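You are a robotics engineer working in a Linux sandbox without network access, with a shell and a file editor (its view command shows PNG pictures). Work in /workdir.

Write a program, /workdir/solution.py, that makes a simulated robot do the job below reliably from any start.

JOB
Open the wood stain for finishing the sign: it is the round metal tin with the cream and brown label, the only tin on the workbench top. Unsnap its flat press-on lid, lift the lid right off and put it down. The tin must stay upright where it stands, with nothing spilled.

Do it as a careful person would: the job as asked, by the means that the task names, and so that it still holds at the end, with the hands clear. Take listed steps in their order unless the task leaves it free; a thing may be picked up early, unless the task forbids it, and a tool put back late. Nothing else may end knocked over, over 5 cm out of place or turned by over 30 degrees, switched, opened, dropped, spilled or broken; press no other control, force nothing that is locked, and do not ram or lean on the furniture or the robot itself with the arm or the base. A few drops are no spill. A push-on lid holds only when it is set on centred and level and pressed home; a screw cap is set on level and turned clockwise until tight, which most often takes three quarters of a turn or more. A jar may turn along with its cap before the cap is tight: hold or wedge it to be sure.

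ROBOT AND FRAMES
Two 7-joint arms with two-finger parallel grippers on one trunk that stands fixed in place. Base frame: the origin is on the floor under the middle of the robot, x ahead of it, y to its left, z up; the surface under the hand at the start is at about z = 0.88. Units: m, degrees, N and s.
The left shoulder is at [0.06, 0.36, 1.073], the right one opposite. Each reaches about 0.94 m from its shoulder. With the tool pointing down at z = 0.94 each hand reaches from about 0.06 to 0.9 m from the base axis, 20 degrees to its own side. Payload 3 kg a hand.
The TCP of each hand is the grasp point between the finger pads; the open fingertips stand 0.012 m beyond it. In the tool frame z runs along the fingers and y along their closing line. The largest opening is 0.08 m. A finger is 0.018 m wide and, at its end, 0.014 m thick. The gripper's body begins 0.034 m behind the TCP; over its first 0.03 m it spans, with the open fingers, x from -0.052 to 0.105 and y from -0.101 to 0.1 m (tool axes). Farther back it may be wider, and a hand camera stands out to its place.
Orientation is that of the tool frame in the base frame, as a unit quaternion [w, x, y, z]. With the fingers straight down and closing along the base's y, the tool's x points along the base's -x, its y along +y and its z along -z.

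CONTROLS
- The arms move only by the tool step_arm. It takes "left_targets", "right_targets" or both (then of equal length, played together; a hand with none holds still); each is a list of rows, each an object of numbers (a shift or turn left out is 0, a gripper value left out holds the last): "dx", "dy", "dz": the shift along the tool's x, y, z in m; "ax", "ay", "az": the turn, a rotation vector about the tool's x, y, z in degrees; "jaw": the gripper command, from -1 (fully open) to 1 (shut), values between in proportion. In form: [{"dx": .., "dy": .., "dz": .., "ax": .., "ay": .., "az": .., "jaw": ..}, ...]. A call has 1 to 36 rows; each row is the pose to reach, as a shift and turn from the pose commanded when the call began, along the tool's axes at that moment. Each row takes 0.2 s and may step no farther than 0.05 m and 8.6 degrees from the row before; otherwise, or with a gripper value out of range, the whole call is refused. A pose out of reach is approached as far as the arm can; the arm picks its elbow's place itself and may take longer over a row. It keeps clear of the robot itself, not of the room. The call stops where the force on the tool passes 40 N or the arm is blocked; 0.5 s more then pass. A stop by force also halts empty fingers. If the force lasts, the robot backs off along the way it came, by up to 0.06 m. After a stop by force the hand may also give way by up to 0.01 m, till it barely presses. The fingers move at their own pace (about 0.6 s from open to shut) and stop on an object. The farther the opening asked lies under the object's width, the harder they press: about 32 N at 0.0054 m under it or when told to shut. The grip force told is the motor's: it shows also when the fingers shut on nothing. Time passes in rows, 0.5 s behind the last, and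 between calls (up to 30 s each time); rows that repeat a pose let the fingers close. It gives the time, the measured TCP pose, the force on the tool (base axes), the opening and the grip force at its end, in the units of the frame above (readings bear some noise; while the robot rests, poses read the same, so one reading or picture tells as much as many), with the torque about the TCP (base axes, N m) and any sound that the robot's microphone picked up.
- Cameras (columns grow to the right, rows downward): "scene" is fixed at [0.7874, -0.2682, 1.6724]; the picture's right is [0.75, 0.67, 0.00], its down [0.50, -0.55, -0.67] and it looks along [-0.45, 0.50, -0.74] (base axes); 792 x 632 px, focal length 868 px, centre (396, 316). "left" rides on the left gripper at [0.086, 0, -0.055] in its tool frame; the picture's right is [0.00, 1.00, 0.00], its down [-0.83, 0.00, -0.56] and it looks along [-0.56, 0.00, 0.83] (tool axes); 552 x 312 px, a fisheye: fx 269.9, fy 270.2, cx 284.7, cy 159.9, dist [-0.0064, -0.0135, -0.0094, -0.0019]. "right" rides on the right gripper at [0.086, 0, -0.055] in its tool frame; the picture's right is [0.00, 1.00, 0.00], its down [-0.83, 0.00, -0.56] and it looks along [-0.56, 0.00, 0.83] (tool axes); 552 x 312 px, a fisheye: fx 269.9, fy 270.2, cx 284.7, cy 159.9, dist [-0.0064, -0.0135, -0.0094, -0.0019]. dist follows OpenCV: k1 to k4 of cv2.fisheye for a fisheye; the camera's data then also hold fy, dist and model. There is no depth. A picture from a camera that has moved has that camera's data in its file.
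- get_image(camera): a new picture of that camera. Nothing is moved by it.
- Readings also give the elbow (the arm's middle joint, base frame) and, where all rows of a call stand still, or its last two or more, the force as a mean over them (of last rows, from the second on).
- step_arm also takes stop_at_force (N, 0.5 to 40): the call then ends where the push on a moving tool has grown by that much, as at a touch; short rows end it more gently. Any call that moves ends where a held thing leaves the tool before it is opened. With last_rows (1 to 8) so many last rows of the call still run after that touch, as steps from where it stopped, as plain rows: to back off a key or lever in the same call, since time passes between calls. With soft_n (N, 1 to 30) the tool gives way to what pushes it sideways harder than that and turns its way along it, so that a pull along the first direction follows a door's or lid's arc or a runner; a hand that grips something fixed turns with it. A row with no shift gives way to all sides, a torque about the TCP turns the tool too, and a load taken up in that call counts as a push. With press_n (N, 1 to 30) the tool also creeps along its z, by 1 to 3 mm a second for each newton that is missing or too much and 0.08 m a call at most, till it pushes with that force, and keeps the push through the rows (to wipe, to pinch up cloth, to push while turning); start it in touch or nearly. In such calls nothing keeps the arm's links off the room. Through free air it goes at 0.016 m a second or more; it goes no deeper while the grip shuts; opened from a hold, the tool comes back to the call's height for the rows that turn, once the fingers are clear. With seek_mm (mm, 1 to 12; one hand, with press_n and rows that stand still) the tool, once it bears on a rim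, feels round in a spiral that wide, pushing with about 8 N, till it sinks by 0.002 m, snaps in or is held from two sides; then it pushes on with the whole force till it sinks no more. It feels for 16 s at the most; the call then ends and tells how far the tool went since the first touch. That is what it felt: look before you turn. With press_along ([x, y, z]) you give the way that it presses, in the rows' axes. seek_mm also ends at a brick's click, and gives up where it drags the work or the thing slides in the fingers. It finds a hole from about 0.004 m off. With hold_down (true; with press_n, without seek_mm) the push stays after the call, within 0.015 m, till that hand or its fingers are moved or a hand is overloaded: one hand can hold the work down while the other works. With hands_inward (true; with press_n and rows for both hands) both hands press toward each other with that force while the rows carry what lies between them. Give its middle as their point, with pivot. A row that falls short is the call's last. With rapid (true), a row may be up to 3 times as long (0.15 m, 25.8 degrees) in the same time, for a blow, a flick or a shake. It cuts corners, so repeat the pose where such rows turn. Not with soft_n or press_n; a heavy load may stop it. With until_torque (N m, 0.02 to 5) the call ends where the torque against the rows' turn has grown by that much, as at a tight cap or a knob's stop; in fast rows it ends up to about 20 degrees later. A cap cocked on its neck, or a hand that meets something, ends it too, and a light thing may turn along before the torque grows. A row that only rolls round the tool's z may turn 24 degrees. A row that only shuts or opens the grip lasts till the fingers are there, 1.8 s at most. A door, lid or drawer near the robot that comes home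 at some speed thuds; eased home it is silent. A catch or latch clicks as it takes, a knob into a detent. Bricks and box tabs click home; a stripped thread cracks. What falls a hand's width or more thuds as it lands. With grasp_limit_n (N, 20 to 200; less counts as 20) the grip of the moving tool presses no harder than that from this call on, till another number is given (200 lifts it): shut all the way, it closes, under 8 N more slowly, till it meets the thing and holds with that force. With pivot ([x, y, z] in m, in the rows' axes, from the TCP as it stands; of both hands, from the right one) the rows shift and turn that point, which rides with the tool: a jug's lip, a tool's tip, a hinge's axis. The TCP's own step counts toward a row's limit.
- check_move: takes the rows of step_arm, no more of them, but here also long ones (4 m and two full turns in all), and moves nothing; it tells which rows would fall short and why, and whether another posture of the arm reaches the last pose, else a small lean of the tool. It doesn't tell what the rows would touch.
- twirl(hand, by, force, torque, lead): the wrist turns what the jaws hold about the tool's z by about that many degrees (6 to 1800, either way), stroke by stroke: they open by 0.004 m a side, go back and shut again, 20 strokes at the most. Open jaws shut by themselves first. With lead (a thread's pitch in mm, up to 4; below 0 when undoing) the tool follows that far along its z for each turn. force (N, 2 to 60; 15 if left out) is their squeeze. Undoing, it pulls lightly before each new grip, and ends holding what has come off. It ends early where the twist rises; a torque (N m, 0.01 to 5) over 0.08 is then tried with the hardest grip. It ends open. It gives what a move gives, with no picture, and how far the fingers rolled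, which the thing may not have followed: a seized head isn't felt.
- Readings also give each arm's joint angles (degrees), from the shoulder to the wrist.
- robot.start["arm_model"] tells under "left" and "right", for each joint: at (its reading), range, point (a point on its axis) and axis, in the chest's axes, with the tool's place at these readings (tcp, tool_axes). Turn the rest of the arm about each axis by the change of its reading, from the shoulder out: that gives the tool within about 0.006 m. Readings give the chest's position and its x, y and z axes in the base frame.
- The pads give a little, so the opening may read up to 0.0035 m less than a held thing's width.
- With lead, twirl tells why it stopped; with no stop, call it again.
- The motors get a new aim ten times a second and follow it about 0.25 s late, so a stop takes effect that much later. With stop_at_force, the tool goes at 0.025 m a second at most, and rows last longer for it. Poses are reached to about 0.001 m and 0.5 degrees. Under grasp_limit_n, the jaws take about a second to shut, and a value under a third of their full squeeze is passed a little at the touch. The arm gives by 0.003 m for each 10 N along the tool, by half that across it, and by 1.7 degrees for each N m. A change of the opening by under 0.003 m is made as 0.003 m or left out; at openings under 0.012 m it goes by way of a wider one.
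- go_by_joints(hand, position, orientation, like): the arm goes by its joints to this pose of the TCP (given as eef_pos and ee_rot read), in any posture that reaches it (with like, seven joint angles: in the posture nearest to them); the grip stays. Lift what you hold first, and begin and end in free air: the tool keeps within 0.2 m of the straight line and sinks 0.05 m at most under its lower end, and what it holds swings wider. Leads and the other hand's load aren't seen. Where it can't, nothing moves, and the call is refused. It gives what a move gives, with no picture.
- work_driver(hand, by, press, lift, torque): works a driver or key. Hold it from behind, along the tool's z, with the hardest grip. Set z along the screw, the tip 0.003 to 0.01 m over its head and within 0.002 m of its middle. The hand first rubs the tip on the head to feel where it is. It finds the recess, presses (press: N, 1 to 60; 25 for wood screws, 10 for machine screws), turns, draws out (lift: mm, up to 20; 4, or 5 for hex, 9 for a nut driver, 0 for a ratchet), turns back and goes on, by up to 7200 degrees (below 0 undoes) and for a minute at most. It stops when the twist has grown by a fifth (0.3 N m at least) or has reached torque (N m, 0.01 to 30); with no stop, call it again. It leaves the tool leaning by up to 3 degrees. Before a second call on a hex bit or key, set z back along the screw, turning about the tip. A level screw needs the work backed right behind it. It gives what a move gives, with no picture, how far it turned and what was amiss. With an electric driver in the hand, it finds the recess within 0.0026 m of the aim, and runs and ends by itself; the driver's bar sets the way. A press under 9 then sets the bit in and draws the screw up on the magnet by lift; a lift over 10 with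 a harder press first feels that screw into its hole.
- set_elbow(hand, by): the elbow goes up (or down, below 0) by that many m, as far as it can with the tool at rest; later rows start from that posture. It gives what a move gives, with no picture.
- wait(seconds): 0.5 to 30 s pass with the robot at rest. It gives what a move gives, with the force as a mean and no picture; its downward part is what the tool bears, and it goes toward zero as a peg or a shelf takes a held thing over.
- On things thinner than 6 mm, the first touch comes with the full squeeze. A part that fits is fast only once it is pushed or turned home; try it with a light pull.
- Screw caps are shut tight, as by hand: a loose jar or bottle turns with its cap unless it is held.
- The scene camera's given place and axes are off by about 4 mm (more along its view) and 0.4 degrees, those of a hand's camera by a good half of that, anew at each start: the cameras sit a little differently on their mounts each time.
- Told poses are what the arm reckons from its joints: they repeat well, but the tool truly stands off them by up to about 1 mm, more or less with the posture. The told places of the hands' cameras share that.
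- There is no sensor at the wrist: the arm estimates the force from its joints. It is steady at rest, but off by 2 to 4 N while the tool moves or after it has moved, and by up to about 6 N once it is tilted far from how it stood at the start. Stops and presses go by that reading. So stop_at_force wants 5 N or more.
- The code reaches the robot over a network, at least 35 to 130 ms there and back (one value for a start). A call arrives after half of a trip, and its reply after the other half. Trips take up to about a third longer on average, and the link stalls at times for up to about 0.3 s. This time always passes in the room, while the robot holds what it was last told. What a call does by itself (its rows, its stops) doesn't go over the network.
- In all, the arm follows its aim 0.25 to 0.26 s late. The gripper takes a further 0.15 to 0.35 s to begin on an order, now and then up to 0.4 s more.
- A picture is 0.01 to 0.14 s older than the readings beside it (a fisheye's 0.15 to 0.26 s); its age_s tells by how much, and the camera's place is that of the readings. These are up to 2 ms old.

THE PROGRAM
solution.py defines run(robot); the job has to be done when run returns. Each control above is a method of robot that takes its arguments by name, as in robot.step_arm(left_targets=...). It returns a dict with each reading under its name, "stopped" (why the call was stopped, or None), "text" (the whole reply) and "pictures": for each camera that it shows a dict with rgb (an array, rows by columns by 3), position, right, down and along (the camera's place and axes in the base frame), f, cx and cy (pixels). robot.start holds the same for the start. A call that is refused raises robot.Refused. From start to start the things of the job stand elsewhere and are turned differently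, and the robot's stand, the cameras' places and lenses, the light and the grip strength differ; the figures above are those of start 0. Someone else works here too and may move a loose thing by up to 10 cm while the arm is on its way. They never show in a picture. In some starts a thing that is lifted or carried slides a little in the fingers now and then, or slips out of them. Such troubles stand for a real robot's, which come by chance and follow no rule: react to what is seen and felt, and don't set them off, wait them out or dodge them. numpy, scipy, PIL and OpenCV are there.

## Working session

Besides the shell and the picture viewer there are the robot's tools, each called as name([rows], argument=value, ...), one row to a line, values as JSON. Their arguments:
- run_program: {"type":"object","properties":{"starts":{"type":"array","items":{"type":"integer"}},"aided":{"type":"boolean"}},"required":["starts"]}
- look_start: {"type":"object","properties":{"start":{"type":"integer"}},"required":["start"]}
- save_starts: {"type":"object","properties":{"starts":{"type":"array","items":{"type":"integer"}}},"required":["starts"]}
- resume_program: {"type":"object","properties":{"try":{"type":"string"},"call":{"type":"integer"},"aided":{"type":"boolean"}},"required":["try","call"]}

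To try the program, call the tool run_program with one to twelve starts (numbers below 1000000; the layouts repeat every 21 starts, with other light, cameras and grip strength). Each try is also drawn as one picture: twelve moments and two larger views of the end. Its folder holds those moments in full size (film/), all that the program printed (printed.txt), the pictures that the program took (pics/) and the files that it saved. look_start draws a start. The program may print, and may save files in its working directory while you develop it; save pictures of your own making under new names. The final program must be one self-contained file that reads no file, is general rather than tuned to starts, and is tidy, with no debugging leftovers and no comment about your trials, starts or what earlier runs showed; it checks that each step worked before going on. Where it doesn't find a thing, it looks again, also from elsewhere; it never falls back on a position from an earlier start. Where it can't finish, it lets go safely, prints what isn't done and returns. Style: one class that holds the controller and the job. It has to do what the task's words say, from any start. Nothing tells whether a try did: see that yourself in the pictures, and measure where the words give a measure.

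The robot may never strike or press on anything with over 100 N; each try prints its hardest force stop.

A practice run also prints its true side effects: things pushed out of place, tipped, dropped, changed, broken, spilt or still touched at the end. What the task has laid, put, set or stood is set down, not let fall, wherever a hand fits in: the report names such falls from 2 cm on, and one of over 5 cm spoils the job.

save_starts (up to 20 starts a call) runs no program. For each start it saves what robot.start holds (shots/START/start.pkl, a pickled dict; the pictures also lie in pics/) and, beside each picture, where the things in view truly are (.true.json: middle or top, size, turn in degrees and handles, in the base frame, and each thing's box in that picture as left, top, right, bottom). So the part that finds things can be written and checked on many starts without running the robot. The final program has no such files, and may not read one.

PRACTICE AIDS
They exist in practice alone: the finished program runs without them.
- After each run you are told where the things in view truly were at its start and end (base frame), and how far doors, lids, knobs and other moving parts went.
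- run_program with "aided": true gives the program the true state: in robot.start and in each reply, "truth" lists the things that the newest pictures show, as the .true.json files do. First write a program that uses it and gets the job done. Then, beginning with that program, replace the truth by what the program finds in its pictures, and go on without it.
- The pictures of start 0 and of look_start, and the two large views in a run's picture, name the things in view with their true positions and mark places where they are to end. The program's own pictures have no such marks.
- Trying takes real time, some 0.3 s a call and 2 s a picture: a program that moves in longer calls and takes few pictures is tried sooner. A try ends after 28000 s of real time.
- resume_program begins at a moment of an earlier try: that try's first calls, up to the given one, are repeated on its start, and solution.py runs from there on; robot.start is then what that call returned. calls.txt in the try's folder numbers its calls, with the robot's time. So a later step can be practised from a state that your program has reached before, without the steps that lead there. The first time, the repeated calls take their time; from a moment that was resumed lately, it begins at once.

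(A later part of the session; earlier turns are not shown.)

run_program(starts=[1032,1033,1034,1035,1036,1037,1038,1039,1040,1046,1067,1088])

```text
start 1032: the program ran to its end; ended at 93 s after 56 calls; force stops 0; side effects: none; picture: runs/058_start1032/film.png
truly, at the start (base frame, m): wood stain tin middle [0.65, -0.057, 0.938], turned 0.0 degrees; pencil middle [0.57, -0.25, 0.884], turned -78.0 degrees; index card middle [0.63, -0.49, 0.881], turned -86.0 degrees; paint brush middle [0.72, -0.217, 0.888], turned -95.0 degrees; double-sided sign middle [0.683, 0.145, 0.886], turned -88.0 degrees; lid middle [0.65, -0.057, 0.999], turned 0.0 degrees; rubber stamp middle [0.77, -0.49, 0.919], turned -90.0 degrees; stirring rod middle [0.8, -0.217, 0.883], turned -85.0 degrees; steel parts dish middle [0.66, -0.69, 0.901], turned 0.0 degrees; paper cup middle [0.95, -0.277, 0.936], turned 0.0 degrees; vice jaw middle [0.485, 0.57, 0.95], slid to -0.0 (shut 0.0, open 0.08)
truly, at the end (base frame, m): wood stain tin middle [0.65, -0.059, 0.938], turned 0.0 degrees; pencil middle [0.57, -0.25, 0.884], turned -78.0 degrees; lid middle [0.606, 0.332, 0.882], turned -71.0 degrees; double-sided sign middle [0.683, 0.145, 0.886], turned -88.0 degrees; paint brush middle [0.72, -0.217, 0.888], turned -95.0 degrees
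truly, parts that move: vice jaw slides from 0 (shut) to 80 (open) mm: -0 at the start, -0 to -0 on the way, -0 at the end; vice screw bar turns from 0 (shut) to 200 (open) degrees: -0 at the start, -0 to -0 on the way, -0 at the end; right workbench drawer slides from 0 (shut) to 385 (open) mm: 0 at the start, 0 to 0 on the way, 0 at the end; left workbench drawer slides from 0 (shut) to 385 (open) mm: 0 at the start, 0 to 0 on the way, 0 at the end
Done: the tin stands open and its lid lies on the bench.

start 1033: the program ran to its end; ended at 85 s after 52 calls; force stops 0; side effects: none; picture: runs/058_start1033/film.png
truly, at the start (base frame, m): wood stain tin middle [0.599, -0.029, 0.938], turned -36.0 degrees; lid middle [0.599, -0.029, 0.999], turned -36.0 degrees; double-sided sign middle [0.761, 0.222, 0.886], turned -88.0 degrees; pencil middle [0.57, -0.2, 0.884], turned -78.0 degrees; oil can middle [0.98, 0.33, 0.973], turned -80.0 degrees; glue bottle middle [0.98, 0.12, 0.967], turned -90.0 degrees; vice jaw middle [0.485, 0.62, 0.95], slid to -0.0 (shut 0.0, open 0.08)
truly, at the end (base frame, m): wood stain tin middle [0.598, -0.028, 0.938], turned -34.0 degrees; pencil middle [0.57, -0.2, 0.884], turned -78.0 degrees; lid middle [0.573, 0.274, 0.882], turned -34.0 degrees; double-sided sign middle [0.761, 0.222, 0.886], turned -88.0 degrees; index card middle [0.63, -0.44, 0.881], turned -86.0 degrees
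truly, parts that move: vice jaw slides from 0 (shut) to 80 (open) mm: -0 at the start, -0 to -0 on the way, -0 at the end; vice screw bar turns from 0 (shut) to 200 (open) degrees: -0 at the start, -0 to -0 on the way, -0 at the end; right workbench drawer slides from 0 (shut) to 385 (open) mm: 0 at the start, 0 to 0 on the way, 0 at the end
Done: the tin stands open and its lid lies on the bench.

start 1034: the program ran to its end; ended at 83 s after 54 calls; force stops 0; side effects: none; picture: runs/058_start1034/film.png
truly, at the start (base frame, m): wood stain tin middle [0.626, 0.063, 0.938], turned 75.0 degrees; pencil middle [0.57, -0.15, 0.884], turned -78.0 degrees; lid middle [0.626, 0.063, 0.999], turned 75.0 degrees; index card middle [0.63, -0.39, 0.881], turned -86.0 degrees; paint brush middle [0.775, -0.09, 0.888], turned -95.0 degrees; double-sided sign middle [0.738, 0.272, 0.886], turned -88.0 degrees; rubber stamp middle [0.77, -0.39, 0.919], turned -90.0 degrees; stirring rod middle [0.855, -0.09, 0.883], turned -85.0 degrees
truly, at the end (base frame, m): wood stain tin middle [0.627, 0.062, 0.938], turned 78.0 degrees; pencil middle [0.57, -0.15, 0.884], turned -78.0 degrees; lid middle [0.556, 0.317, 0.882], turned 63.0 degrees; index card middle [0.63, -0.39, 0.881], turned -86.0 degrees; double-sided sign middle [0.738, 0.272, 0.886], turned -88.0 degrees; paint brush middle [0.775, -0.09, 0.888], turned -95.0 degrees
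truly, parts that move: vice jaw slides from 0 (shut) to 80 (open) mm: -0 at the start, -0 to -0 on the way, -0 at the end; vice screw bar turns from 0 (shut) to 200 (open) degrees: -0 at the start, -0 to -0 on the way, -0 at the end; left workbench drawer slides from 0 (shut) to 385 (open) mm: 0 at the start, 0 to 0 on the way, 0 at the end; right workbench drawer slides from 0 (shut) to 385 (open) mm: 0 at the start, 0 to 0 on the way, 0 at the end
Done: the tin stands open and its lid lies on the bench.

start 1035: the program ran to its end; ended at 87 s after 53 calls; force stops 0; side effects: none; picture: runs/058_start1035/film.png
truly, at the start (base frame, m): wood stain tin middle [0.554, 0.023, 0.938], turned -38.0 degrees; pencil middle [0.57, -0.2, 0.884], turned -78.0 degrees; lid middle [0.554, 0.023, 0.999], turned -38.0 degrees; paint brush middle [0.72, -0.073, 0.888], turned -95.0 degrees; double-sided sign middle [0.683, 0.289, 0.886], turned -88.0 degrees; stirring rod middle [0.8, -0.073, 0.883], turned -85.0 degrees; index card middle [0.63, -0.44, 0.881], turned -86.0 degrees; rubber stamp middle [0.77, -0.44, 0.919], turned -90.0 degrees; paper cup middle [0.95, -0.133, 0.936], turned 0.0 degrees; vice jaw middle [0.485, 0.62, 0.95], slid to -0.0 (shut 0.0, open 0.08); vice screw bar middle [0.41, 0.62, 0.926], turned to -0.0 degrees (shut 0.0, open 200.0)
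truly, at the end (base frame, m): wood stain tin middle [0.554, 0.023, 0.938], turned -34.0 degrees; pencil middle [0.57, -0.2, 0.884], turned -78.0 degrees; lid middle [0.542, -0.332, 0.882], turned -33.0 degrees; double-sided sign middle [0.683, 0.289, 0.886], turned -88.0 degrees; paint brush middle [0.72, -0.073, 0.888], turned -95.0 degrees; index card middle [0.63, -0.44, 0.881], turned -86.0 degrees
truly, parts that move: vice jaw slides from 0 (shut) to 80 (open) mm: -0 at the start, -0 to -0 on the way, -0 at the end; vice screw bar turns from 0 (shut) to 200 (open) degrees: -0 at the start, -0 to -0 on the way, -0 at the end; left workbench drawer slides from 0 (shut) to 385 (open) mm: 0 at the start, 0 to 0 on the way, 0 at the end; right workbench drawer slides from 0 (shut) to 385 (open) mm: 0 at the start, 0 to 0 on the way, 0 at the end; kitchen scale tare button slides from 0 (shut) to 2 (open) mm: -0 at the start, -0 to -0 on the way, -0 at the end
Done: the tin stands open and its lid lies on the bench.

start 1036: the program ran to its end; ended at 91 s after 54 calls; force stops 0; side effects: none; picture: runs/058_start1036/film.png
truly, at the start (base frame, m): wood stain tin middle [0.65, -0.083, 0.938], turned 0.0 degrees; lid middle [0.65, -0.083, 0.999], turned 0.0 degrees; double-sided sign middle [0.683, 0.119, 0.886], turned -88.0 degrees; pencil middle [0.57, -0.25, 0.884], turned -78.0 degrees; paint brush middle [0.72, -0.243, 0.888], turned -95.0 degrees; index card middle [0.63, -0.49, 0.881], turned -86.0 degrees; rubber stamp middle [0.77, -0.49, 0.919], turned -90.0 degrees; stirring rod middle [0.8, -0.243, 0.883], turned -85.0 degrees
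truly, at the end (base frame, m): wood stain tin middle [0.65, -0.084, 0.938], turned 0.0 degrees; pencil middle [0.57, -0.25, 0.884], turned -78.0 degrees; lid middle [0.567, 0.304, 0.882], turned -41.0 degrees; double-sided sign middle [0.683, 0.119, 0.886], turned -88.0 degrees; paint brush middle [0.72, -0.243, 0.888], turned -95.0 degrees
truly, parts that move: vice jaw slides from 0 (shut) to 80 (open) mm: -0 at the start, -0 to -0 on the way, -0 at the end; vice screw bar turns from 0 (shut) to 200 (open) degrees: -0 at the start, -0 to -0 on the way, -0 at the end; right workbench drawer slides from 0 (shut) to 385 (open) mm: 0 at the start, 0 to 0 on the way, 0 at the end; left workbench drawer slides from 0 (shut) to 385 (open) mm: 0 at the start, 0 to 0 on the way, 0 at the end
Done: the tin stands open and its lid lies on the bench.

start 1037: the program ran to its end; ended at 84 s after 52 calls; force stops 0; side effects: none; picture: runs/058_start1037/film.png
truly, at the start (base frame, m): wood stain tin middle [0.6, 0.007, 0.938], turned 8.0 degrees; lid middle [0.6, 0.007, 0.999], turned 8.0 degrees; pencil middle [0.57, -0.2, 0.884], turned -78.0 degrees; double-sided sign middle [0.683, 0.301, 0.886], turned -88.0 degrees; paint brush middle [0.72, -0.061, 0.888], turned -95.0 degrees; index card middle [0.63, -0.44, 0.881], turned -86.0 degrees; stirring rod middle [0.8, -0.061, 0.883], turned -85.0 degrees; vice jaw middle [0.485, 0.62, 0.95], slid to -0.0 (shut 0.0, open 0.08); rubber stamp middle [0.77, -0.44, 0.919], turned -90.0 degrees; vice screw bar middle [0.41, 0.62, 0.926], turned to -0.0 degrees (shut 0.0, open 200.0)
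truly, at the end (base frame, m): wood stain tin middle [0.6, 0.008, 0.938], turned 1.0 degrees; pencil middle [0.57, -0.2, 0.884], turned -78.0 degrees; lid middle [0.543, -0.334, 0.882], turned 10.0 degrees; double-sided sign middle [0.683, 0.301, 0.886], turned -88.0 degrees; paint brush middle [0.72, -0.061, 0.888], turned -95.0 degrees; index card middle [0.63, -0.44, 0.881], turned -86.0 degrees
truly, parts that move: vice jaw slides from 0 (shut) to 80 (open) mm: -0 at the start, -0 to -0 on the way, -0 at the end; vice screw bar turns from 0 (shut) to 200 (open) degrees: -0 at the start, -0 to -0 on the way, -0 at the end; left workbench drawer slides from 0 (shut) to 385 (open) mm: 0 at the start, 0 to 0 on the way, 0 at the end; right workbench drawer slides from 0 (shut) to 385 (open) mm: 0 at the start, 0 to 0 on the way, 0 at the end
Done: the tin stands open and its lid lies on the bench.

start 1038: the program ran to its end; ended at 93 s after 55 calls; force stops 1, the hardest at 40 N; side effects: none; picture: runs/058_start1038/film.png
truly, at the start (base frame, m): wood stain tin middle [0.586, 0.084, 0.938], turned 123.0 degrees; vice jaw middle [0.485, 0.57, 0.95], slid to -0.0 (shut 0.0, open 0.08); lid middle [0.586, 0.084, 0.999], turned 123.0 degrees; vice screw bar middle [0.41, 0.57, 0.926], turned to -0.0 degrees (shut 0.0, open 200.0); double-sided sign middle [0.683, 0.285, 0.886], turned -88.0 degrees; pencil middle [0.57, -0.25, 0.884], turned -78.0 degrees; paint brush middle [0.72, -0.077, 0.888], turned -95.0 degrees; stirring rod middle [0.8, -0.077, 0.883], turned -85.0 degrees; left workbench drawer middle [0.667, 0.279, 0.759], slid to 0.0 (shut 0.0, open 0.385); paper cup middle [0.95, -0.137, 0.936], turned 0.0 degrees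; index card middle [0.63, -0.49, 0.881], turned -86.0 degrees
truly, at the end (base frame, m): wood stain tin middle [0.586, 0.086, 0.938], turned 123.0 degrees; pencil middle [0.57, -0.25, 0.884], turned -78.0 degrees; lid middle [0.539, -0.377, 0.882], turned 139.0 degrees; double-sided sign middle [0.683, 0.285, 0.886], turned -88.0 degrees; paint brush middle [0.72, -0.077, 0.888], turned -95.0 degrees
truly, parts that move: vice jaw slides from 0 (shut) to 80 (open) mm: -0 at the start, -0 to -0 on the way, -0 at the end; vice screw bar turns from 0 (shut) to 200 (open) degrees: -0 at the start, -0 to -0 on the way, -0 at the end; left workbench drawer slides from 0 (shut) to 385 (open) mm: 0 at the start, 0 to 0 on the way, 0 at the end; right workbench drawer slides from 0 (shut) to 385 (open) mm: 0 at the start, 0 to 0 on the way, 0 at the end
Done: the tin stands open and its lid lies on the bench.

start 1039: the program ran to its end; ended at 87 s after 52 calls; force stops 0; side effects: none; picture: runs/058_start1039/film.png
truly, at the start (base frame, m): wood stain tin middle [0.601, -0.077, 0.938], turned -168.0 degrees; lid middle [0.601, -0.077, 0.999], turned -168.0 degrees; pencil middle [0.62, -0.25, 0.884], turned -78.0 degrees; index card middle [0.68, -0.49, 0.881], turned -86.0 degrees; double-sided sign middle [0.733, 0.344, 0.886], turned -88.0 degrees
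truly, at the end (base frame, m): wood stain tin middle [0.602, -0.078, 0.938], turned -169.0 degrees; lid middle [0.607, 0.153, 0.882], turned 131.0 degrees; pencil middle [0.62, -0.25, 0.884], turned -78.0 degrees; double-sided sign middle [0.733, 0.344, 0.886], turned -88.0 degrees
truly, parts that move: right workbench drawer slides from 0 (shut) to 385 (open) mm: 0 at the start, 0 to 0 on the way, 0 at the end; left workbench drawer slides from 0 (shut) to 385 (open) mm: 0 at the start, 0 to 0 on the way, 0 at the end; vice jaw slides from 0 (shut) to 80 (open) mm: -0 at the start, -0 to -0 on the way, -0 at the end; vice screw bar turns from 0 (shut) to 200 (open) degrees: -0 at the start, -0 to -0 on the way, -0 at the end
Done: the tin stands open and its lid lies on the bench.

start 1040: the program ran to its end; ended at 87 s after 53 calls; force stops 0; side effects: none; picture: runs/058_start1040/film.png
truly, at the start (base frame, m): wood stain tin middle [0.645, 0.016, 0.938], turned -163.0 degrees; pencil middle [0.62, -0.2, 0.884], turned -78.0 degrees; index card middle [0.68, -0.44, 0.881], turned -86.0 degrees; lid middle [0.645, 0.016, 0.999], turned -163.0 degrees; rubber stamp middle [0.82, -0.44, 0.919], turned -90.0 degrees; paint brush middle [0.862, -0.14, 0.888], turned -95.0 degrees; right workbench drawer middle [0.717, -0.329, 0.759], slid to 0.0 (shut 0.0, open 0.385); stirring rod middle [0.942, -0.14, 0.883], turned -85.0 degrees; steel parts dish middle [0.71, -0.64, 0.901], turned 0.0 degrees
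truly, at the end (base frame, m): wood stain tin middle [0.646, 0.016, 0.938], turned -168.0 degrees; pencil middle [0.62, -0.2, 0.884], turned -78.0 degrees; lid middle [0.61, 0.274, 0.882], turned 161.0 degrees
truly, parts that move: right workbench drawer slides from 0 (shut) to 385 (open) mm: 0 at the start, 0 to 0 on the way, 0 at the end; vice jaw slides from 0 (shut) to 80 (open) mm: -0 at the start, -0 to -0 on the way, -0 at the end; vice screw bar turns from 0 (shut) to 200 (open) degrees: -0 at the start, -0 to -0 on the way, -0 at the end; left workbench drawer slides from 0 (shut) to 385 (open) mm: 0 at the start, 0 to 0 on the way, 0 at the end
Done: the tin stands open and its lid lies on the bench.

start 1046: the program ran to its end; ended at 91 s after 56 calls; force stops 0; side effects: none; picture: runs/058_start1046/film.png
truly, at the start (base frame, m): wood stain tin middle [0.866, 0.011, 0.938], turned -45.0 degrees; index card middle [0.559, -0.332, 0.881], turned -131.0 degrees; rubber stamp middle [0.658, -0.431, 0.919], turned -135.0 degrees; pencil middle [0.686, -0.12, 0.884], turned -123.0 degrees; steel parts dish middle [0.439, -0.495, 0.901], turned -45.0 degrees; lid middle [0.866, 0.011, 0.999], turned -45.0 degrees; paint brush middle [0.803, -0.152, 0.888], turned -140.0 degrees
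truly, at the end (base frame, m): wood stain tin middle [0.866, 0.012, 0.938], turned -45.0 degrees; lid middle [0.57, -0.202, 0.882], turned -41.0 degrees; index card middle [0.56, -0.34, 0.881], turned -131.0 degrees; pencil middle [0.686, -0.12, 0.884], turned -123.0 degrees; rubber stamp middle [0.658, -0.431, 0.919], turned -135.0 degrees; steel parts dish middle [0.439, -0.495, 0.901], turned -45.0 degrees
truly, parts that move: right workbench drawer slides from 0 (shut) to 385 (open) mm: 0 at the start, 0 to 0 on the way, 0 at the end; kitchen scale tare button slides from 0 (shut) to 2 (open) mm: -0 at the start, -0 to -0 on the way, -0 at the end
Done: the tin stands open and its lid lies on the bench.

start 1067: the program ran to its end; ended at 71 s after 52 calls; force stops 0; side effects: none; picture: runs/058_start1067/film.png
truly, at the start (base frame, m): wood stain tin middle [0.866, 0.011, 0.938], turned -45.0 degrees; pencil middle [0.686, -0.12, 0.884], turned -123.0 degrees; index card middle [0.559, -0.332, 0.881], turned -131.0 degrees; paint brush middle [0.803, -0.152, 0.888], turned -140.0 degrees; rubber stamp middle [0.658, -0.431, 0.919], turned -135.0 degrees; stirring rod middle [0.859, -0.209, 0.883], turned -130.0 degrees; lid middle [0.866, 0.011, 0.999], turned -45.0 degrees; paper cup middle [0.923, -0.357, 0.936], turned -45.0 degrees; right workbench drawer middle [0.663, -0.28, 0.759], slid to 0.0 (shut 0.0, open 0.385); steel parts dish middle [0.438, -0.495, 0.901], turned -45.0 degrees
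truly, at the end (base frame, m): wood stain tin middle [0.864, 0.013, 0.938], turned -46.0 degrees; index card middle [0.559, -0.332, 0.881], turned -131.0 degrees; pencil middle [0.686, -0.12, 0.884], turned -123.0 degrees; rubber stamp middle [0.658, -0.431, 0.919], turned -135.0 degrees; steel parts dish middle [0.438, -0.495, 0.901], turned -45.0 degrees
truly, parts that move: right workbench drawer slides from 0 (shut) to 385 (open) mm: 0 at the start, 0 to 0 on the way, 0 at the end; kitchen scale tare button slides from 0 (shut) to 2 (open) mm: -0 at the start, -0 to -0 on the way, -0 at the end
Not done: the lid hasn't been put down, and it isn't seen on the tin

start 1088: the program ran to its end; ended at 80 s after 48 calls; force stops 0; side effects: none; picture: runs/058_start1088/film.png
truly, at the start (base frame, m): wood stain tin middle [0.866, 0.011, 0.938], turned -45.0 degrees; pencil middle [0.686, -0.12, 0.884], turned -123.0 degrees; index card middle [0.559, -0.332, 0.881], turned -131.0 degrees; paint brush middle [0.803, -0.152, 0.888], turned -140.0 degrees; rubber stamp middle [0.658, -0.431, 0.919], turned -135.0 degrees; lid middle [0.866, 0.011, 0.999], turned -45.0 degrees; stirring rod middle [0.859, -0.209, 0.883], turned -130.0 degrees; paper cup middle [0.923, -0.357, 0.936], turned -45.0 degrees; right workbench drawer middle [0.663, -0.28, 0.759], slid to 0.0 (shut 0.0, open 0.385); steel parts dish middle [0.438, -0.495, 0.901], turned -45.0 degrees
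truly, at the end (base frame, m): wood stain tin middle [0.866, 0.012, 0.938], turned -46.0 degrees; lid middle [0.568, -0.208, 0.882], turned -56.0 degrees; index card middle [0.557, -0.342, 0.881], turned -132.0 degrees; pencil middle [0.686, -0.12, 0.884], turned -123.0 degrees; rubber stamp middle [0.658, -0.431, 0.919], turned -135.0 degrees; steel parts dish middle [0.438, -0.495, 0.901], turned -45.0 degrees
truly, parts that move: right workbench drawer slides from 0 (shut) to 385 (open) mm: 0 at the start, 0 to 0 on the way, 0 at the end; kitchen scale tare button slides from 0 (shut) to 2 (open) mm: -0 at the start, -0 to -0 on the way, -0 at the end
Done: the tin stands open and its lid lies on the bench.
```

```bash
cd /workdir; cmp solution.py my/sol.py && echo same; ls runs/058_start1067 runs/058_start1067/pics runs/058_start1067/film; cat runs/058_start1067/printed.txt; cat runs/058_start1067/calls.txt
```

```text
same
runs/058_start1067:
calls.txt
film
film.png
pics
printed.txt
solution.py

runs/058_start1067/film:
00_0s.png
01_6s.png
02_17s.png
03_25s.png
04_30s.png
05_41s.png
06_46s.png
07_57s.png
08_62s.png
09_63s.png
10_69s.png
11_71s.png

runs/058_start1067/pics:
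000_left.json
000_left.png
000_right.json
000_right.png
000_scene.json
000_scene.png
002_left.json
002_left.png
005_left.json
005_left.png
014_left.json
014_left.png
015_right.json
015_right.png
017_left.json
017_left.png
018_right.json
018_right.png
021_left.json
021_left.png
042_left.json
042_left.png
049_left.json
049_left.png
052_left.json
052_left.png
053_right.json
053_right.png
054_scene.json
054_scene.png
056_left.json
056_left.png
057_right.json
057_right.png
058_scene.json
058_scene.png
060_left.json
060_left.png
061_right.json
061_right.png
062_scene.json
062_scene.png
Not done: the lid hasn't been put down, and it isn't seen on the tin
1 3.6 s step_arm
2 3.7 s get_image
3 6.1 s step_arm
4 6.2 s get_image
5 7.8 s step_arm
6 9.5 s step_arm
7 10.5 s step_arm
8 11.8 s step_arm
9 13.3 s step_arm
10 17.1 s step_arm
11 17.1 s get_image
12 17.2 s get_image
13 20.2 s step_arm
14 20.3 s get_image
15 20.4 s get_image
16 24.6 s step_arm
17 24.7 s get_image
18 25.9 s step_arm
19 27.9 s step_arm
20 29.3 s step_arm
21 30.2 s step_arm
22 32.4 s step_arm
23 33.8 s step_arm
24 35.4 s step_arm
25 36.4 s step_arm
26 38.5 s step_arm
27 39.7 s step_arm
28 40.9 s step_arm
29 41.9 s step_arm
30 42.8 s step_arm
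31 43.8 s step_arm
32 46.2 s step_arm
33 49.0 s step_arm
34 49.0 s get_image
35 52.0 s step_arm
36 55.6 s step_arm
37 57.2 s step_arm
38 58.8 s step_arm
39 58.8 s get_image
40 62.4 s step_arm
41 62.5 s get_image
42 62.5 s get_image
43 62.6 s get_image
44 65.2 s step_arm
45 65.2 s get_image
46 65.3 s get_image
47 65.3 s get_image
48 68.4 s step_arm
49 68.5 s get_image
50 68.5 s get_image
51 68.6 s get_image
52 71.4 s step_arm
```

```bash
cd /workdir; cat solution.py
```

```text
"""Open the tin of wood stain and lay its lid on the bench.

The lid is wider than a gripper opens, so the two hands work as one pair of tongs:
the shut fingertips come in from opposite sides as wedges, seat in the seam under the
lid, prise it up, keep it clamped between them and set it down on bare bench.
Where the tin stands too far out for both hands to face it squarely, only one is a
wedge, and the other props the tin's wall against it.
Lengths are in m, angles in degrees, forces in N.
"""
from contextlib import suppress
from itertools import cycle

import cv2
import numpy as np
from scipy.spatial.transform import Rotation

HANDS = ("left", "right")
SIDE = {"left": 1, "right": -1}
UP = np.array([0.0, 0.0, 1.0])

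# The robot.
SHOULDER = np.array([0.06, 0.36, 1.073])
ARM_LENGTH = 0.715       # from the shoulder to the wrist, nearly stretched
WRIST_BEHIND = 0.2104    # the wrist lies behind the TCP...
WRIST_ASIDE = 0.088      # ...and off the tool's axis, to any side
TIP_AHEAD = 0.012        # fingertip beyond the TCP
TIP_WIDTH = 0.017        # of the pad, along the tool's x
TIP_THICKNESS = 0.011    # of both pads together, where they bear
NOTCH = 0.0158           # from the fingertip back to where the lid's edge lodges
WEDGE_PITCH = 58.0       # fingers below the level while prising
PROP_PITCH = 65.0        # a little steeper, so that the lid stays on the wedge
CARRY_PITCH = 75.0       # steeper, so that the cameras clear the bench
HEEL = TIP_WIDTH * np.cos(np.radians(WEDGE_PITCH))    # how far a wedge's heel lies below its tip
PROP_HEIGHT = -0.0065    # where fingertips prop the tin's wall, from the top of the lid

# For each attempt: how far under the lid's top the wedges first meet its edge, and how hard they may squeeze.
ATTEMPTS = ((0.003, 24), (0.003, 26), (0.0022, 28), (0.0022, 28), (0.0036, 30), (0.0036, 30))

# The work.
BENCH_Z = 0.88
TIN_HEIGHT = 0.121       # with its lid
LID_Z = BENCH_Z + TIN_HEIGHT
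TIN_RADIUS = 0.053
LID_RADIUS = 0.052
LID_THICKNESS = 0.0035
DOT_RADIUS = 0.0158      # the orange mark in the middle of the lid

# The plan of the bench on which things are looked for.
CELL = 0.0025
PLAN = np.stack(np.meshgrid(np.arange(0.25, 1.1, CELL), np.arange(-0.75, 0.75, CELL), indexing="ij"), -1)


class TinOpener:
    """The control of both arms and the job. A step that can't be taken any further raises RuntimeError."""

    def __init__(self, robot):
        self.robot = robot
        self.reading = dict(robot.start)
        self.aim = {hand: self.pose(hand) for hand in HANDS}    # poses last commanded
        self.tongs = None                                       # state of the pair of hands
        self.way_back = []                                      # its states that return a held lid to the tin
        self.prop = None                                        # the hand that isn't a wedge, if any
        self.tin = None                                         # middle of the tin's top
        self.top = LID_Z                                        # height of the shut lid, refined by touch
        self.z_error = {hand: 0.0 for hand in HANDS}            # of each arm, found by touch
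        self.sight_error = np.zeros(3)                          # of the camera that aims
        self.unsnapped = False

    # ------------------------------------------------------------------ geometry

    @staticmethod
    def heading(degrees):
        return np.array([np.cos(np.radians(degrees)), np.sin(np.radians(degrees)), 0.0])

    @staticmethod
    def stretch(hand, position, rotation):
        """Least distance from the shoulder to the wrist with the tool at this pose."""
        arm = rotation.T @ (position - WRIST_BEHIND * rotation[:, 2] - SHOULDER * [1, SIDE[hand], 1])
        return np.hypot(np.hypot(arm[0], arm[1]) - WRIST_ASIDE, arm[2])

    def finger_pose(self, hand, point, bearing, pitch, back=0.0, lean=None):
        """Pose of a hand that stands towards `bearing`, camera outward, and has `point` on the upper
        face of its shut fingers, `back` behind their tip. Within the plane of that face it leans
        towards the robot by `lean`, or else as little as brings it within the arm's reach."""
        if lean is None:
            lean = self.lean_needed(hand, point, bearing, pitch, back)
        out, p, a = self.heading(bearing), np.radians(pitch), np.radians(lean)
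        face, slope = UP * np.cos(p) - out * np.sin(p), -UP * np.sin(p) - out * np.cos(p)
        ahead = SIDE[hand] * np.cross(face, slope)
        along = slope * np.cos(a) + ahead * np.sin(a)
        corner = TIP_THICKNESS / 2 * np.tan(a)    # a leaning tip leads with one corner
        tip = point + (back - corner) * along + (NOTCH - back) * np.sin(a) * ahead    # the notch stays in line
        return tip - TIP_AHEAD * along - TIP_WIDTH / 2 * face, np.column_stack([-face, np.cross(face, along), along])

    def lean_needed(self, hand, *place):
        leans = (40, 30, 20, 10, 0)
        return np.interp(ARM_LENGTH, [self.stretch(hand, *self.finger_pose(hand, *place, a)) for a in leans], leans)

    def tongs_poses(self, x, y, z, half, pitch, axis, back):
        """Both hands facing each other across (x, y, z), each `half` away from it, the pair turned by `axis`.
        z, half and pitch are one value for both hands or one for each."""
        poses = {}
        for hand, height, radius, slope in np.broadcast(HANDS, z, half, pitch):
            bearing = axis + 90 * SIDE[hand]
            point = np.array([x, y, height + self.z_error[hand]]) + radius * self.heading(bearing)
            poses[str(hand)] = self.finger_pose(hand, point, bearing, slope, back)
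        return poses

    @staticmethod
    def between(start, goal):
        """Even steps from one {hand: pose} to another, each short enough for a row."""
        shifts = {h: goal[h][0] - start[h][0] for h in goal}
        turns = {h: Rotation.from_matrix(start[h][1].T @ goal[h][1]).as_rotvec() for h in goal}
        count = 1 + int(max(max(np.linalg.norm(shifts[h]) / 0.04, np.degrees(np.linalg.norm(turns[h])) / 7.5)
                            for h in goal))
        return [{h: (start[h][0] + t * shifts[h], start[h][1] @ Rotation.from_rotvec(t * turns[h]).as_matrix())
                 for h in goal} for t in np.arange(1, count + 1) / count]

    # ------------------------------------------------------------------ arm control

    def note(self, reply):
        """Keep a reply's readings, and what its sounds tell of the lid."""
        self.reading.update(reply)
        heard = " ".join(line for line in reply["text"].splitlines() if line.startswith("heard"))
        if "pop" in heard or "snap" in heard:
            self.unsnapped = heard.rfind("pop") > heard.rfind("snap")
        return reply

    def pose(self, hand):
        w, x, y, z = self.reading[hand + "_ee_rot"]
        return np.array(self.reading[hand + "_eef_pos"], float), Rotation.from_quat([x, y, z, w]).as_matrix()

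    def rows(self, path):
        """Arguments of step_arm or check_move for a list of {hand: pose}, with the fingers shut."""
        targets = {hand + "_targets": [] for hand in HANDS}
        for poses in path:
            for hand, (position, rotation) in poses.items():
                origin, axes = self.aim[hand]
                values = [*axes.T @ (position - origin), *Rotation.from_matrix(axes.T @ rotation).as_rotvec(True)]
                row = dict(zip(("dx", "dy", "dz", "ax", "ay", "az"), map(float, values)), jaw=1)
                targets[hand + "_targets"].append(row)
        return targets

    def reachable(self, *path):
        return "every row is in reach" in self.robot.check_move(**self.rows(path))["text"]

    def move(self, *goals):
        """Take both hands through a number of {hand: pose}; False if they didn't get there."""
        path = [poses for start, goal in zip((self.aim, *goals), goals) for poses in self.between(start, goal)]
        for first in range(0, len(path), 36):
            part = path[first:first + 36]
            strain = {hand: self.aim[hand][0] - self.pose(hand)[0] for hand in HANDS}
            reply = self.note(self.robot.step_arm(**self.rows(part)))
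            if reply["stopped"] or "out of reach" in reply["text"]:
                kept = 0 if reply["stopped"] else 1    # arms that only fell short still squeeze as before
                self.aim = {h: (self.pose(h)[0] + kept * strain[h], self.pose(h)[1]) for h in HANDS}
                return False
            self.aim = part[-1]
        return True

    def place_tongs(self, **state):
        self.tongs = {"pitch": WEDGE_PITCH, "axis": 0.0, "back": 0.0, **state}
        return self.move(self.tongs_poses(**self.tongs))

    def tongs_path(self, count, ease=False, **change):
        """Poses that change the state of the pair in `count` rows, with the hands in step."""
        old, new = self.tongs, {**self.tongs, **change}
        times = np.arange(1, count + 1) / count
        if ease:
            times = (1 - np.cos(np.pi * times)) / 2
        return [self.tongs_poses(**{k: old[k] + t * (new[k] - old[k]) for k in old}) for t in [*times, 1.0]]

    def shift_tongs(self, count, ease=False, **change):
        path = self.tongs_path(count, ease, **change)
        self.tongs = {**self.tongs, **change}
        return self.move(*path)

    def settle_tongs(self):
        """In free air, take out what the hands miss their poses by."""
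        self.aim = {hand: self.pose(hand) for hand in HANDS}
        return self.shift_tongs(1)

    def misses(self):
        """How far each hand stands off the pose that the state of the pair asks for."""
        asked = self.tongs_poses(**self.tongs)
        return np.array([self.pose(hand)[0] - asked[hand][0] for hand in HANDS])

    def feel_tongs(self):
        """Measured half opening, height of each hand and squeeze of the pair."""
        miss, across = self.misses(), self.heading(self.tongs["axis"] + 90)
        force = np.subtract(self.reading["left_ft_force"], self.reading["right_ft_force"])
        half = np.mean(self.tongs["half"]) + (miss[0] - miss[1]) @ across / 2
        return half, self.tongs["z"] + miss[:, 2], force @ across / 2

    def holding(self):
        """Whether something keeps the hands apart."""
        half, _, squeeze = self.feel_tongs()
        return half - np.mean(self.tongs["half"]) > 0.0015 and squeeze > 4

    # ------------------------------------------------------------------ seeing

    def picture(self, camera):
        return self.note(self.robot.get_image(camera=camera))["pictures"][camera]

    @staticmethod
    def sample(picture, points, z):
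        """Colours at a grid of (x, y) points at height z, and which of them are in view."""
        rays = np.dstack([points, np.full(points.shape[:2], z)]) - picture["position"]
        x, y, depth = (rays @ np.array(picture[axis]) for axis in ("right", "down", "along"))
        if "fish" in str(picture.get("model")):
            radius = np.hypot(x, y) + 1e-12
            angle = np.arctan2(radius, depth)
            scale = angle * np.polyval([*picture["dist"][::-1], 1], angle ** 2) / radius
            seen = angle < 1.0
        else:
            scale, seen = 1 / np.maximum(depth, 1e-3), depth > 0.01
        u = picture["cx"] + picture["f"] * x * scale
        v = picture["cy"] + picture.get("fy", picture["f"]) * y * scale
        rows, columns = picture["rgb"].shape[:2]
        seen &= (u >= 0) & (u <= columns - 1) & (v >= 0) & (v <= rows - 1)
        colours = cv2.remap(picture["rgb"].astype(np.float32), u.astype(np.float32), v.astype(np.float32),
                            cv2.INTER_LINEAR)
        return colours, seen

    @staticmethod
    def warmth(colours):
        return (colours[..., 0] - colours[..., 2]) / (colours[..., 0] + colours[..., 2] + 30)

    def fit_dot(self, picture, guess, z):
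        """Middle of the lid's round orange mark near `guess`, or None if there is no such mark."""
        angles = np.radians(np.arange(0, 360, 10))
        basis = np.column_stack([np.cos(angles), np.sin(angles), np.ones_like(angles)])
        radii = np.linspace(0.004, 0.028, 49)
        middle = np.array(guess, float)
        for _ in range(4):
            colours, seen = self.sample(picture, middle + basis[:, None, :2] * radii[:, None], z)
            inner = np.median(colours[:, :8], axis=(0, 1))
            outer = np.median(colours[:, -10:], axis=1)
            good = seen.all(1) & (self.warmth(inner) - self.warmth(outer) > 0.08)
            if good.sum() < 24:
                return None
            contrast = inner - outer
            share = np.einsum("ijk,ik->ij", colours - outer[:, None], contrast)
            share /= (contrast ** 2).sum(1, keepdims=True) + 1e-6
            edge = radii[0] + (radii[1] - radii[0]) * (np.clip(3 * share - 1, 0, 1).sum(1) - 0.5)
            used = good
            for _ in range(3):
                circle = np.linalg.lstsq(basis[used], edge[used], rcond=None)[0]
                miss = np.abs(basis @ circle - edge)
                used = good & (miss <= max(0.0006, np.percentile(miss[good], 75)))
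            middle += circle[:2]
        if np.mean(good & (miss < 0.001)) < 0.7 or abs(circle[2] - DOT_RADIUS) > 0.002:
            return None
        return np.append(middle, z)

    def find_lid(self, picture, z):
        """Middle of the lid if the picture shows it lying level at height z, else None."""
        colours, seen = self.sample(picture, PLAN, z)
        warmth = cv2.GaussianBlur(self.warmth(colours), (0, 0), 1.2)

        def ring(image, radius, count):
            return [np.roll(image, np.round(self.heading(a)[:2] * radius / CELL).astype(int), (0, 1))
                    for a in np.arange(count) * 360 / count]

        inner = np.min(ring(np.where(seen, warmth, 0), 0.008, 8), axis=0)
        outer = np.sort(ring(np.where(seen, warmth, 1), 0.027, 12), axis=0)
        score = inner - outer[-2] - 0.5 * np.abs(outer[6])
        for _ in range(5):
            best = PLAN[np.unravel_index(np.argmax(score), score.shape)]
            if score.max() < 0.05:
                break
            middle = self.fit_dot(picture, best, z)
            if middle is not None:
                return middle
            score[np.linalg.norm(PLAN - best, axis=-1) < 0.025] = -1
        return None

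    @staticmethod
    def disc(radius):
        size = 2 * round(radius / CELL) + 1
        return cv2.getStructuringElement(cv2.MORPH_ELLIPSE, (size, size))

    def bench_view(self, picture):
        """One picture laid onto the bench: log colours relative to the bare wood, cells
        that are plainly something else, cells that are pale (paper, or only glare), cells seen."""
        bench = self.top - TIN_HEIGHT
        colours, seen = self.sample(picture, PLAN, bench + 0.003)
        eye = np.array(picture["position"])
        height = eye[2] - bench
        seen &= np.linalg.norm(PLAN - eye[:2], axis=-1) < 2.2 * height
        for rise in np.linspace(0, TIN_HEIGHT, 12):
< truncated lines 292-373 >
...------------------------------------------------- finding the work

    def raise_hands(self, left_y=0.2, right_y=-0.2, x=0.48):
        """Both hands high above the bench's near side, pointing down."""
        down = np.diag([-1.0, 1.0, -1.0])
        poses = {hand: (np.array([x, y, LID_Z + 0.21]), down) for hand, y in zip(HANDS, (left_y, right_y))}
        self.move(poses, poses)

    def overlook(self, *view):
        self.raise_hands(*view)
        return [self.picture(hand) for hand in HANDS]

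    def search_lid(self, z):
        """Look for the lid at height z, from several places."""
        for view in ((0.2, -0.2, 0.48), (0.35, 0.05, 0.6), (-0.05, -0.35, 0.6)):
            for picture in self.overlook(*view) + [self.picture("scene")]:
                lid = self.find_lid(picture, z)
                if lid is not None:
                    return lid
        return None

    def find_tin(self):
        for camera in ("scene", *HANDS):
            self.tin = self.find_lid(self.robot.start["pictures"][camera], LID_Z)
            if self.tin is not None:
                return
        self.tin = self.search_lid(LID_Z)
        if self.tin is None:
            raise RuntimeError("the tin is still shut, as it wasn't found")

    def lean_at_edge(self, hand, axis):
        """How far a wedge must lean to reach the lid's edge, with the pair turned by `axis`."""
        bearing = axis + 90 * SIDE[hand]
        return self.lean_needed(hand, self.tin + LID_RADIUS * self.heading(bearing), bearing, WEDGE_PITCH, 0.0)

    def lean_at_tin(self):
        """The lean that two wedges would need; 0 unless the tin stands far out."""
        return max(self.lean_at_edge(hand, 0.0) for hand in HANDS)

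    def hover(self, bearing=90):
        """Both hands above the tin, with the left camera looking at it from `bearing`."""
        lean = 12 + 1.3 * self.lean_at_tin()    # ample and alike for each bearing, so that the views compare
        poses = {hand: self.finger_pose(hand, self.tin + 0.12 * UP + 0.06 * self.heading(side), side, WEDGE_PITCH,
                                        lean=lean)
                 for hand, side in zip(HANDS, (bearing, -90))}
        self.move(poses, poses, poses)

    def sight_lid(self, bearing=90):
        self.hover(bearing)
        return self.find_lid(self.picture("left"), LID_Z)

    def calibrate_sight(self):
        """Look at the lid from two sides: the camera's error turns with the hand, the lid doesn't."""
        bearings = (140, 90)
        first, second = (Rotation.from_euler("z", b, degrees=True).as_matrix() for b in bearings)
        for _ in range(5):
            sights = [self.sight_lid(bearing) for bearing in bearings]
            if sights[0] is None or sights[1] is None:
                found = self.search_lid(LID_Z)
                self.tin = self.tin if found is None else found
                continue
            error = np.append(np.linalg.solve((first - second)[:2, :2], (sights[0] - sights[1])[:2]), 0)
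            if np.linalg.norm(error) < 0.02 and np.linalg.norm(sights[1] - self.tin) < 0.03:
                self.sight_error = second @ error
                self.tin = sights[1] - self.sight_error
                return
            self.tin = sights[1]
        raise RuntimeError("the tin is still shut, as its place couldn't be made sure of")

    def touch_lid(self):
        """Rest both fingertips on the shut lid to learn its height as each arm reckons it."""
        self.place_tongs(x=self.tin[0], y=self.tin[1], z=self.top + HEEL + 0.03, half=0.031)
        self.shift_tongs(5, z=self.top + HEEL + 0.004)
        self.settle_tongs()
        for depth in np.arange(0.002, 0.0125, 0.0015):
            self.shift_tongs(2, z=self.top + HEEL - depth)
            heights = self.feel_tongs()[1]
            borne = heights - self.tongs["z"]
            if borne.min() > 0.002 or borne.max() > 0.006:
                break
        self.shift_tongs(4, z=self.top + 0.05, half=0.05)
        if borne.min() <= 0.002 or np.ptp(borne) > 0.004:
            return False
        self.top = heights.mean() - HEEL
        self.z_error = {h: self.z_error[h] + z - heights.mean() for h, z in zip(HANDS, heights)}
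        return True

    def survey_bench(self):
        """A map of the bench that has a place for the lid."""
        for x in (0.48, 0.58):
            bench = self.map_bench(self.overlook(0.35, 0.07, x) + self.overlook(-0.07, -0.35, x))
            if self.rank_spots(*bench):
                return bench
        raise RuntimeError("the tin is still shut, as no free place for the lid was found")

    def locate_lid(self):
        """The exact place of the lid on the tin, following the tin if it has been moved."""
        for _ in range(4):
            lid = self.sight_lid()
            if lid is None:
                lid = self.search_lid(LID_Z)
                if lid is None:
                    break
            else:
                lid -= self.sight_error
                if np.linalg.norm(lid - self.tin) < 0.025:
                    self.tin = self.tin if self.unsnapped else lid    # a loose lid may lie off centre
                    return lid
            self.tin = lid
        raise RuntimeError("the lid hasn't been put down, and it isn't seen on the tin")

    # ------------------------------------------------------------------ the job

    def close_in(self, half):
        """From free air, bring the hands slowly together."""
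        self.settle_tongs()
        self.shift_tongs(round((self.tongs["half"] - half) / 0.0015), half=half)

    def straddle(self, x, clear, **state):
        """Lower the fingertips on both sides of the tin to just under its rim; False if they meet something."""
        return (self.place_tongs(x=x, y=self.tin[1], z=self.top + 0.02, half=clear + 0.01, **state)
                and self.shift_tongs(6, z=self.top - 0.0075, half=clear)
                and self.feel_tongs()[1].max() < self.top - 0.005)

    def feel_wall(self, axis, clear):
        """Close lightly on the tin along this axis, centre the pair on it and part again; the radius felt."""
        self.shift_tongs(1 + round(abs(axis - self.tongs["axis"]) / 5), axis=axis)
        self.close_in(TIN_RADIUS - 0.0035)
        radius, across = self.feel_tongs()[0], self.heading(axis + 90)
        dx, dy, _ = across * (self.misses().mean(0) @ across)
        self.shift_tongs(3, x=self.tongs["x"] + dx, y=self.tongs["y"] + dy, half=clear)
        return radius

    def refit_lid(self, lid):
        """Centre a lid that has fallen back and press it home: lying loose, it leaves no seam for the wedges."""
        clear = TIN_RADIUS + 0.008 + np.linalg.norm(lid - self.tin)
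        if self.straddle(self.tin[0], clear, pitch=CARRY_PITCH):
            for axis in (0,) if self.lean_at_tin() else (0, 40, -40, 40, 0):
                self.feel_wall(axis, clear)
            self.tin[:2] = self.tongs["x"], self.tongs["y"]
            self.shift_tongs(4, z=self.top + 0.03)
            self.shift_tongs(6, half=0.012, pitch=WEDGE_PITCH)
            self.shift_tongs(10, z=self.top + HEEL - 0.008)
        self.shift_tongs(4, z=self.top + 0.05)

    def roles(self, wedge, prop):
        """One value for each hand, by whether it works as a wedge or as the prop."""
        return np.array([prop if hand == self.prop else wedge for hand in HANDS])

    def set_wedges(self, count, height, **change):
        """Shift the pair so that the wedges stand so high over the shut lid, and a prop at its place."""
        return self.shift_tongs(count, z=self.top + self.roles(height, PROP_HEIGHT), **change)

    def wedge_axes(self):
        """Axes of the pair along which the wedges reach the lid's edge without leaning."""
        if self.prop is None:
            return [0.0, -np.copysign(11, self.tin[1])]
        wedge, = set(HANDS) - {self.prop}
        axes = SIDE[wedge] * np.arange(3.0, 40.0, 3.0)
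        return [next((axis for axis in axes if not self.lean_at_edge(wedge, axis)), axes[-1])]

    def seat_wedges(self, lid, depth):
        """Bring the fingertips into the seam between lid and tin; True if they are felt to sit there."""
        clear = TIN_RADIUS + 0.007 + abs(lid[1] - self.tin[1])
        if not self.straddle(lid[0], clear, pitch=self.roles(WEDGE_PITCH, PROP_PITCH)):
            return False
        # The tin isn't quite round, and the fingers are steadiest where it is narrowest.
        radius, axis = min((self.feel_wall(axis, clear), axis) for axis in self.wedge_axes())
        if abs(radius - TIN_RADIUS) > 0.004:
            return False
        self.set_wedges(4, -depth, axis=axis)
        self.close_in(LID_RADIUS - 0.0025)
        self.set_wedges(2, -0.005)    # down the lid's edge, onto the tin's rim
        self.set_wedges(2, -0.0047, half=LID_RADIUS - 0.005)
        depths = [self.top - z for hand, z in zip(HANDS, self.feel_tongs()[1]) if hand != self.prop]
        return self.lid_gave() or all(0.0024 < depth < 0.0054 for depth in depths)

    def lid_gave(self):
        return self.unsnapped or self.feel_tongs()[0] < LID_RADIUS - 0.003

    def drive_wedges(self, limit):
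        """Squeeze step by step, up to a force; True if the lid gives."""
        for overlap in np.arange(0.006, 0.025, 0.002):
            if self.lid_gave() or self.feel_tongs()[2] > limit:
                break
            if not self.set_wedges(1, -0.004, half=LID_RADIUS - overlap):
                break
        return self.lid_gave()

    def clamp_lid(self):
        """Follow through, so that the lid rides up the fingers and lodges; True if it is felt between them."""
        if self.prop is None:
            self.set_wedges(3, -0.002, half=LID_RADIUS - 0.014)
        else:
            self.set_wedges(8, 0.003, half=LID_RADIUS - self.roles(0.019, 0.007))
        return self.holding()

    def lift_lid(self):
        """True if the lid comes up between the hands and leaves the tin open."""
        below = {**self.tongs, "z": np.max(self.tongs["z"]) + 0.001}
        x = self.tongs["x"] - 0.007 * self.lean_at_tin()    # stretched arms draw back, to stay within reach
        self.shift_tongs(10, ease=True, x=x, z=self.top + 0.05)
        held, uncovered = self.holding(), self.stain_shows()
        self.way_back = [below] if held or uncovered else []
        return held and uncovered

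    def set_down(self, spots):
        """Carry the lid to the best of the spots that will do; True once it is let go there."""
        carry = np.radians(CARRY_PITCH)
        self.way_back.append(self.tongs)
        half, high = LID_RADIUS - 0.006, self.top + 0.063
        low = self.top - TIN_HEIGHT + NOTCH * np.sin(carry) + TIP_WIDTH * np.cos(carry)
        for _ in range(12):
            if not spots:
                break
            x, y, axis = spots[0]
            over = dict(x=x, y=y, z=high, half=half, pitch=CARRY_PITCH, axis=axis, back=NOTCH)
            will_do = self.reachable(*self.tongs_path(12, **over), self.tongs_poses(**{**over, "z": low}))
            if will_do:
                self.carry(over)
                if not self.holding():
                    return False
                will_do = self.reachable(*self.tongs_path(12, ease=True, z=low))    # from the posture now taken
            if not will_do:
                spots = [s for s in spots if s[2] != axis or np.hypot(s[0] - x, s[1] - y) > 0.025]
                continue
            if self.lower_lid(low):
                self.way_back = []
                self.shift_tongs(3, z=low - 0.0005, half=LID_RADIUS - 0.001)
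                self.shift_tongs(18, half=LID_RADIUS + 0.006)    # the lid slides down the fingers
                self.shift_tongs(3, z=low + 0.003, half=LID_RADIUS + 0.011)
                self.shift_tongs(5, z=low + 0.025, half=half)    # the hands leave the way they came
                self.shift_tongs(10, ease=True, z=high)
                return True
            self.shift_tongs(12, ease=True, z=high)
            spots = [s for s in spots if np.hypot(s[0] - x, s[1] - y) > 0.05]
        raise RuntimeError("the lid couldn't be put down anywhere")

    def carry(self, state):
        way = np.linalg.norm([state[k] - self.tongs[k] for k in "xyz"]) + abs(state["axis"] - self.tongs["axis"]) / 250
        return self.shift_tongs(int(way / 0.016) + 6, ease=True, **state)

    def lower_lid(self, z):
        """Take the lid down to the bench; False if something is felt in the way."""
        for count, gap in ((12, 0.02), (3, 0.01), (3, 0.001)):
            went = self.shift_tongs(count, ease=count > 3, z=z + gap)
            if not went or self.feel_tongs()[1].mean() - self.tongs["z"] > 0.003:
                return False
        return True

    def let_go(self):
        """Bring the hands back down to the tin if they may have the lid, then part and raise them."""
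        while self.way_back:
            self.carry(self.way_back.pop())
        if np.mean(self.tongs["half"]) < LID_RADIUS:
            self.shift_tongs(14, half=LID_RADIUS + 0.008)
        self.shift_tongs(4, z=self.top + 0.06, half=LID_RADIUS + 0.02)

    def check_result(self):
        """See that the lid lies level on the bench and that the tin stands open in its place."""
        z = self.top - TIN_HEIGHT + LID_THICKNESS
        lid_lies = (any(self.find_lid(self.picture(hand), z) is not None for hand in HANDS)
                    or self.search_lid(z) is not None)
        self.hover()
        if not lid_lies:
            raise RuntimeError("the lid isn't seen lying on the bench")
        if not self.stain_shows():
            raise RuntimeError("the open tin isn't seen in its place")

    def open_tin(self):
        self.find_tin()
        for _ in range(3):
            self.calibrate_sight()
            if self.touch_lid():
                break
        else:
            raise RuntimeError("the tin is still shut, as its lid couldn't be felt")
        bench = self.survey_bench()
        props = cycle(HANDS if self.tin[1] < 0 else HANDS[::-1])
        for (depth, limit), prop in zip(ATTEMPTS, props):
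            if self.unsnapped:
                self.refit_lid(self.locate_lid())
            lid = self.locate_lid()
            self.prop = prop if self.lean_at_tin() else None
            if (self.seat_wedges(lid, depth) and self.drive_wedges(limit) and self.clamp_lid() and self.lift_lid()
                    and self.set_down(self.rank_spots(*bench))):
                return self.check_result()
            self.let_go()
        raise RuntimeError("the lid couldn't be lifted off")

    def run(self):
        try:
            self.open_tin()
            print("Done: the tin stands open and its lid lies on the bench.")
        except (RuntimeError, self.robot.Refused) as reason:
            print("Not done:", reason)
        with suppress(self.robot.Refused):
            if self.way_back:
                self.let_go()
            self.raise_hands()


def run(robot):
    TinOpener(robot).run()
```

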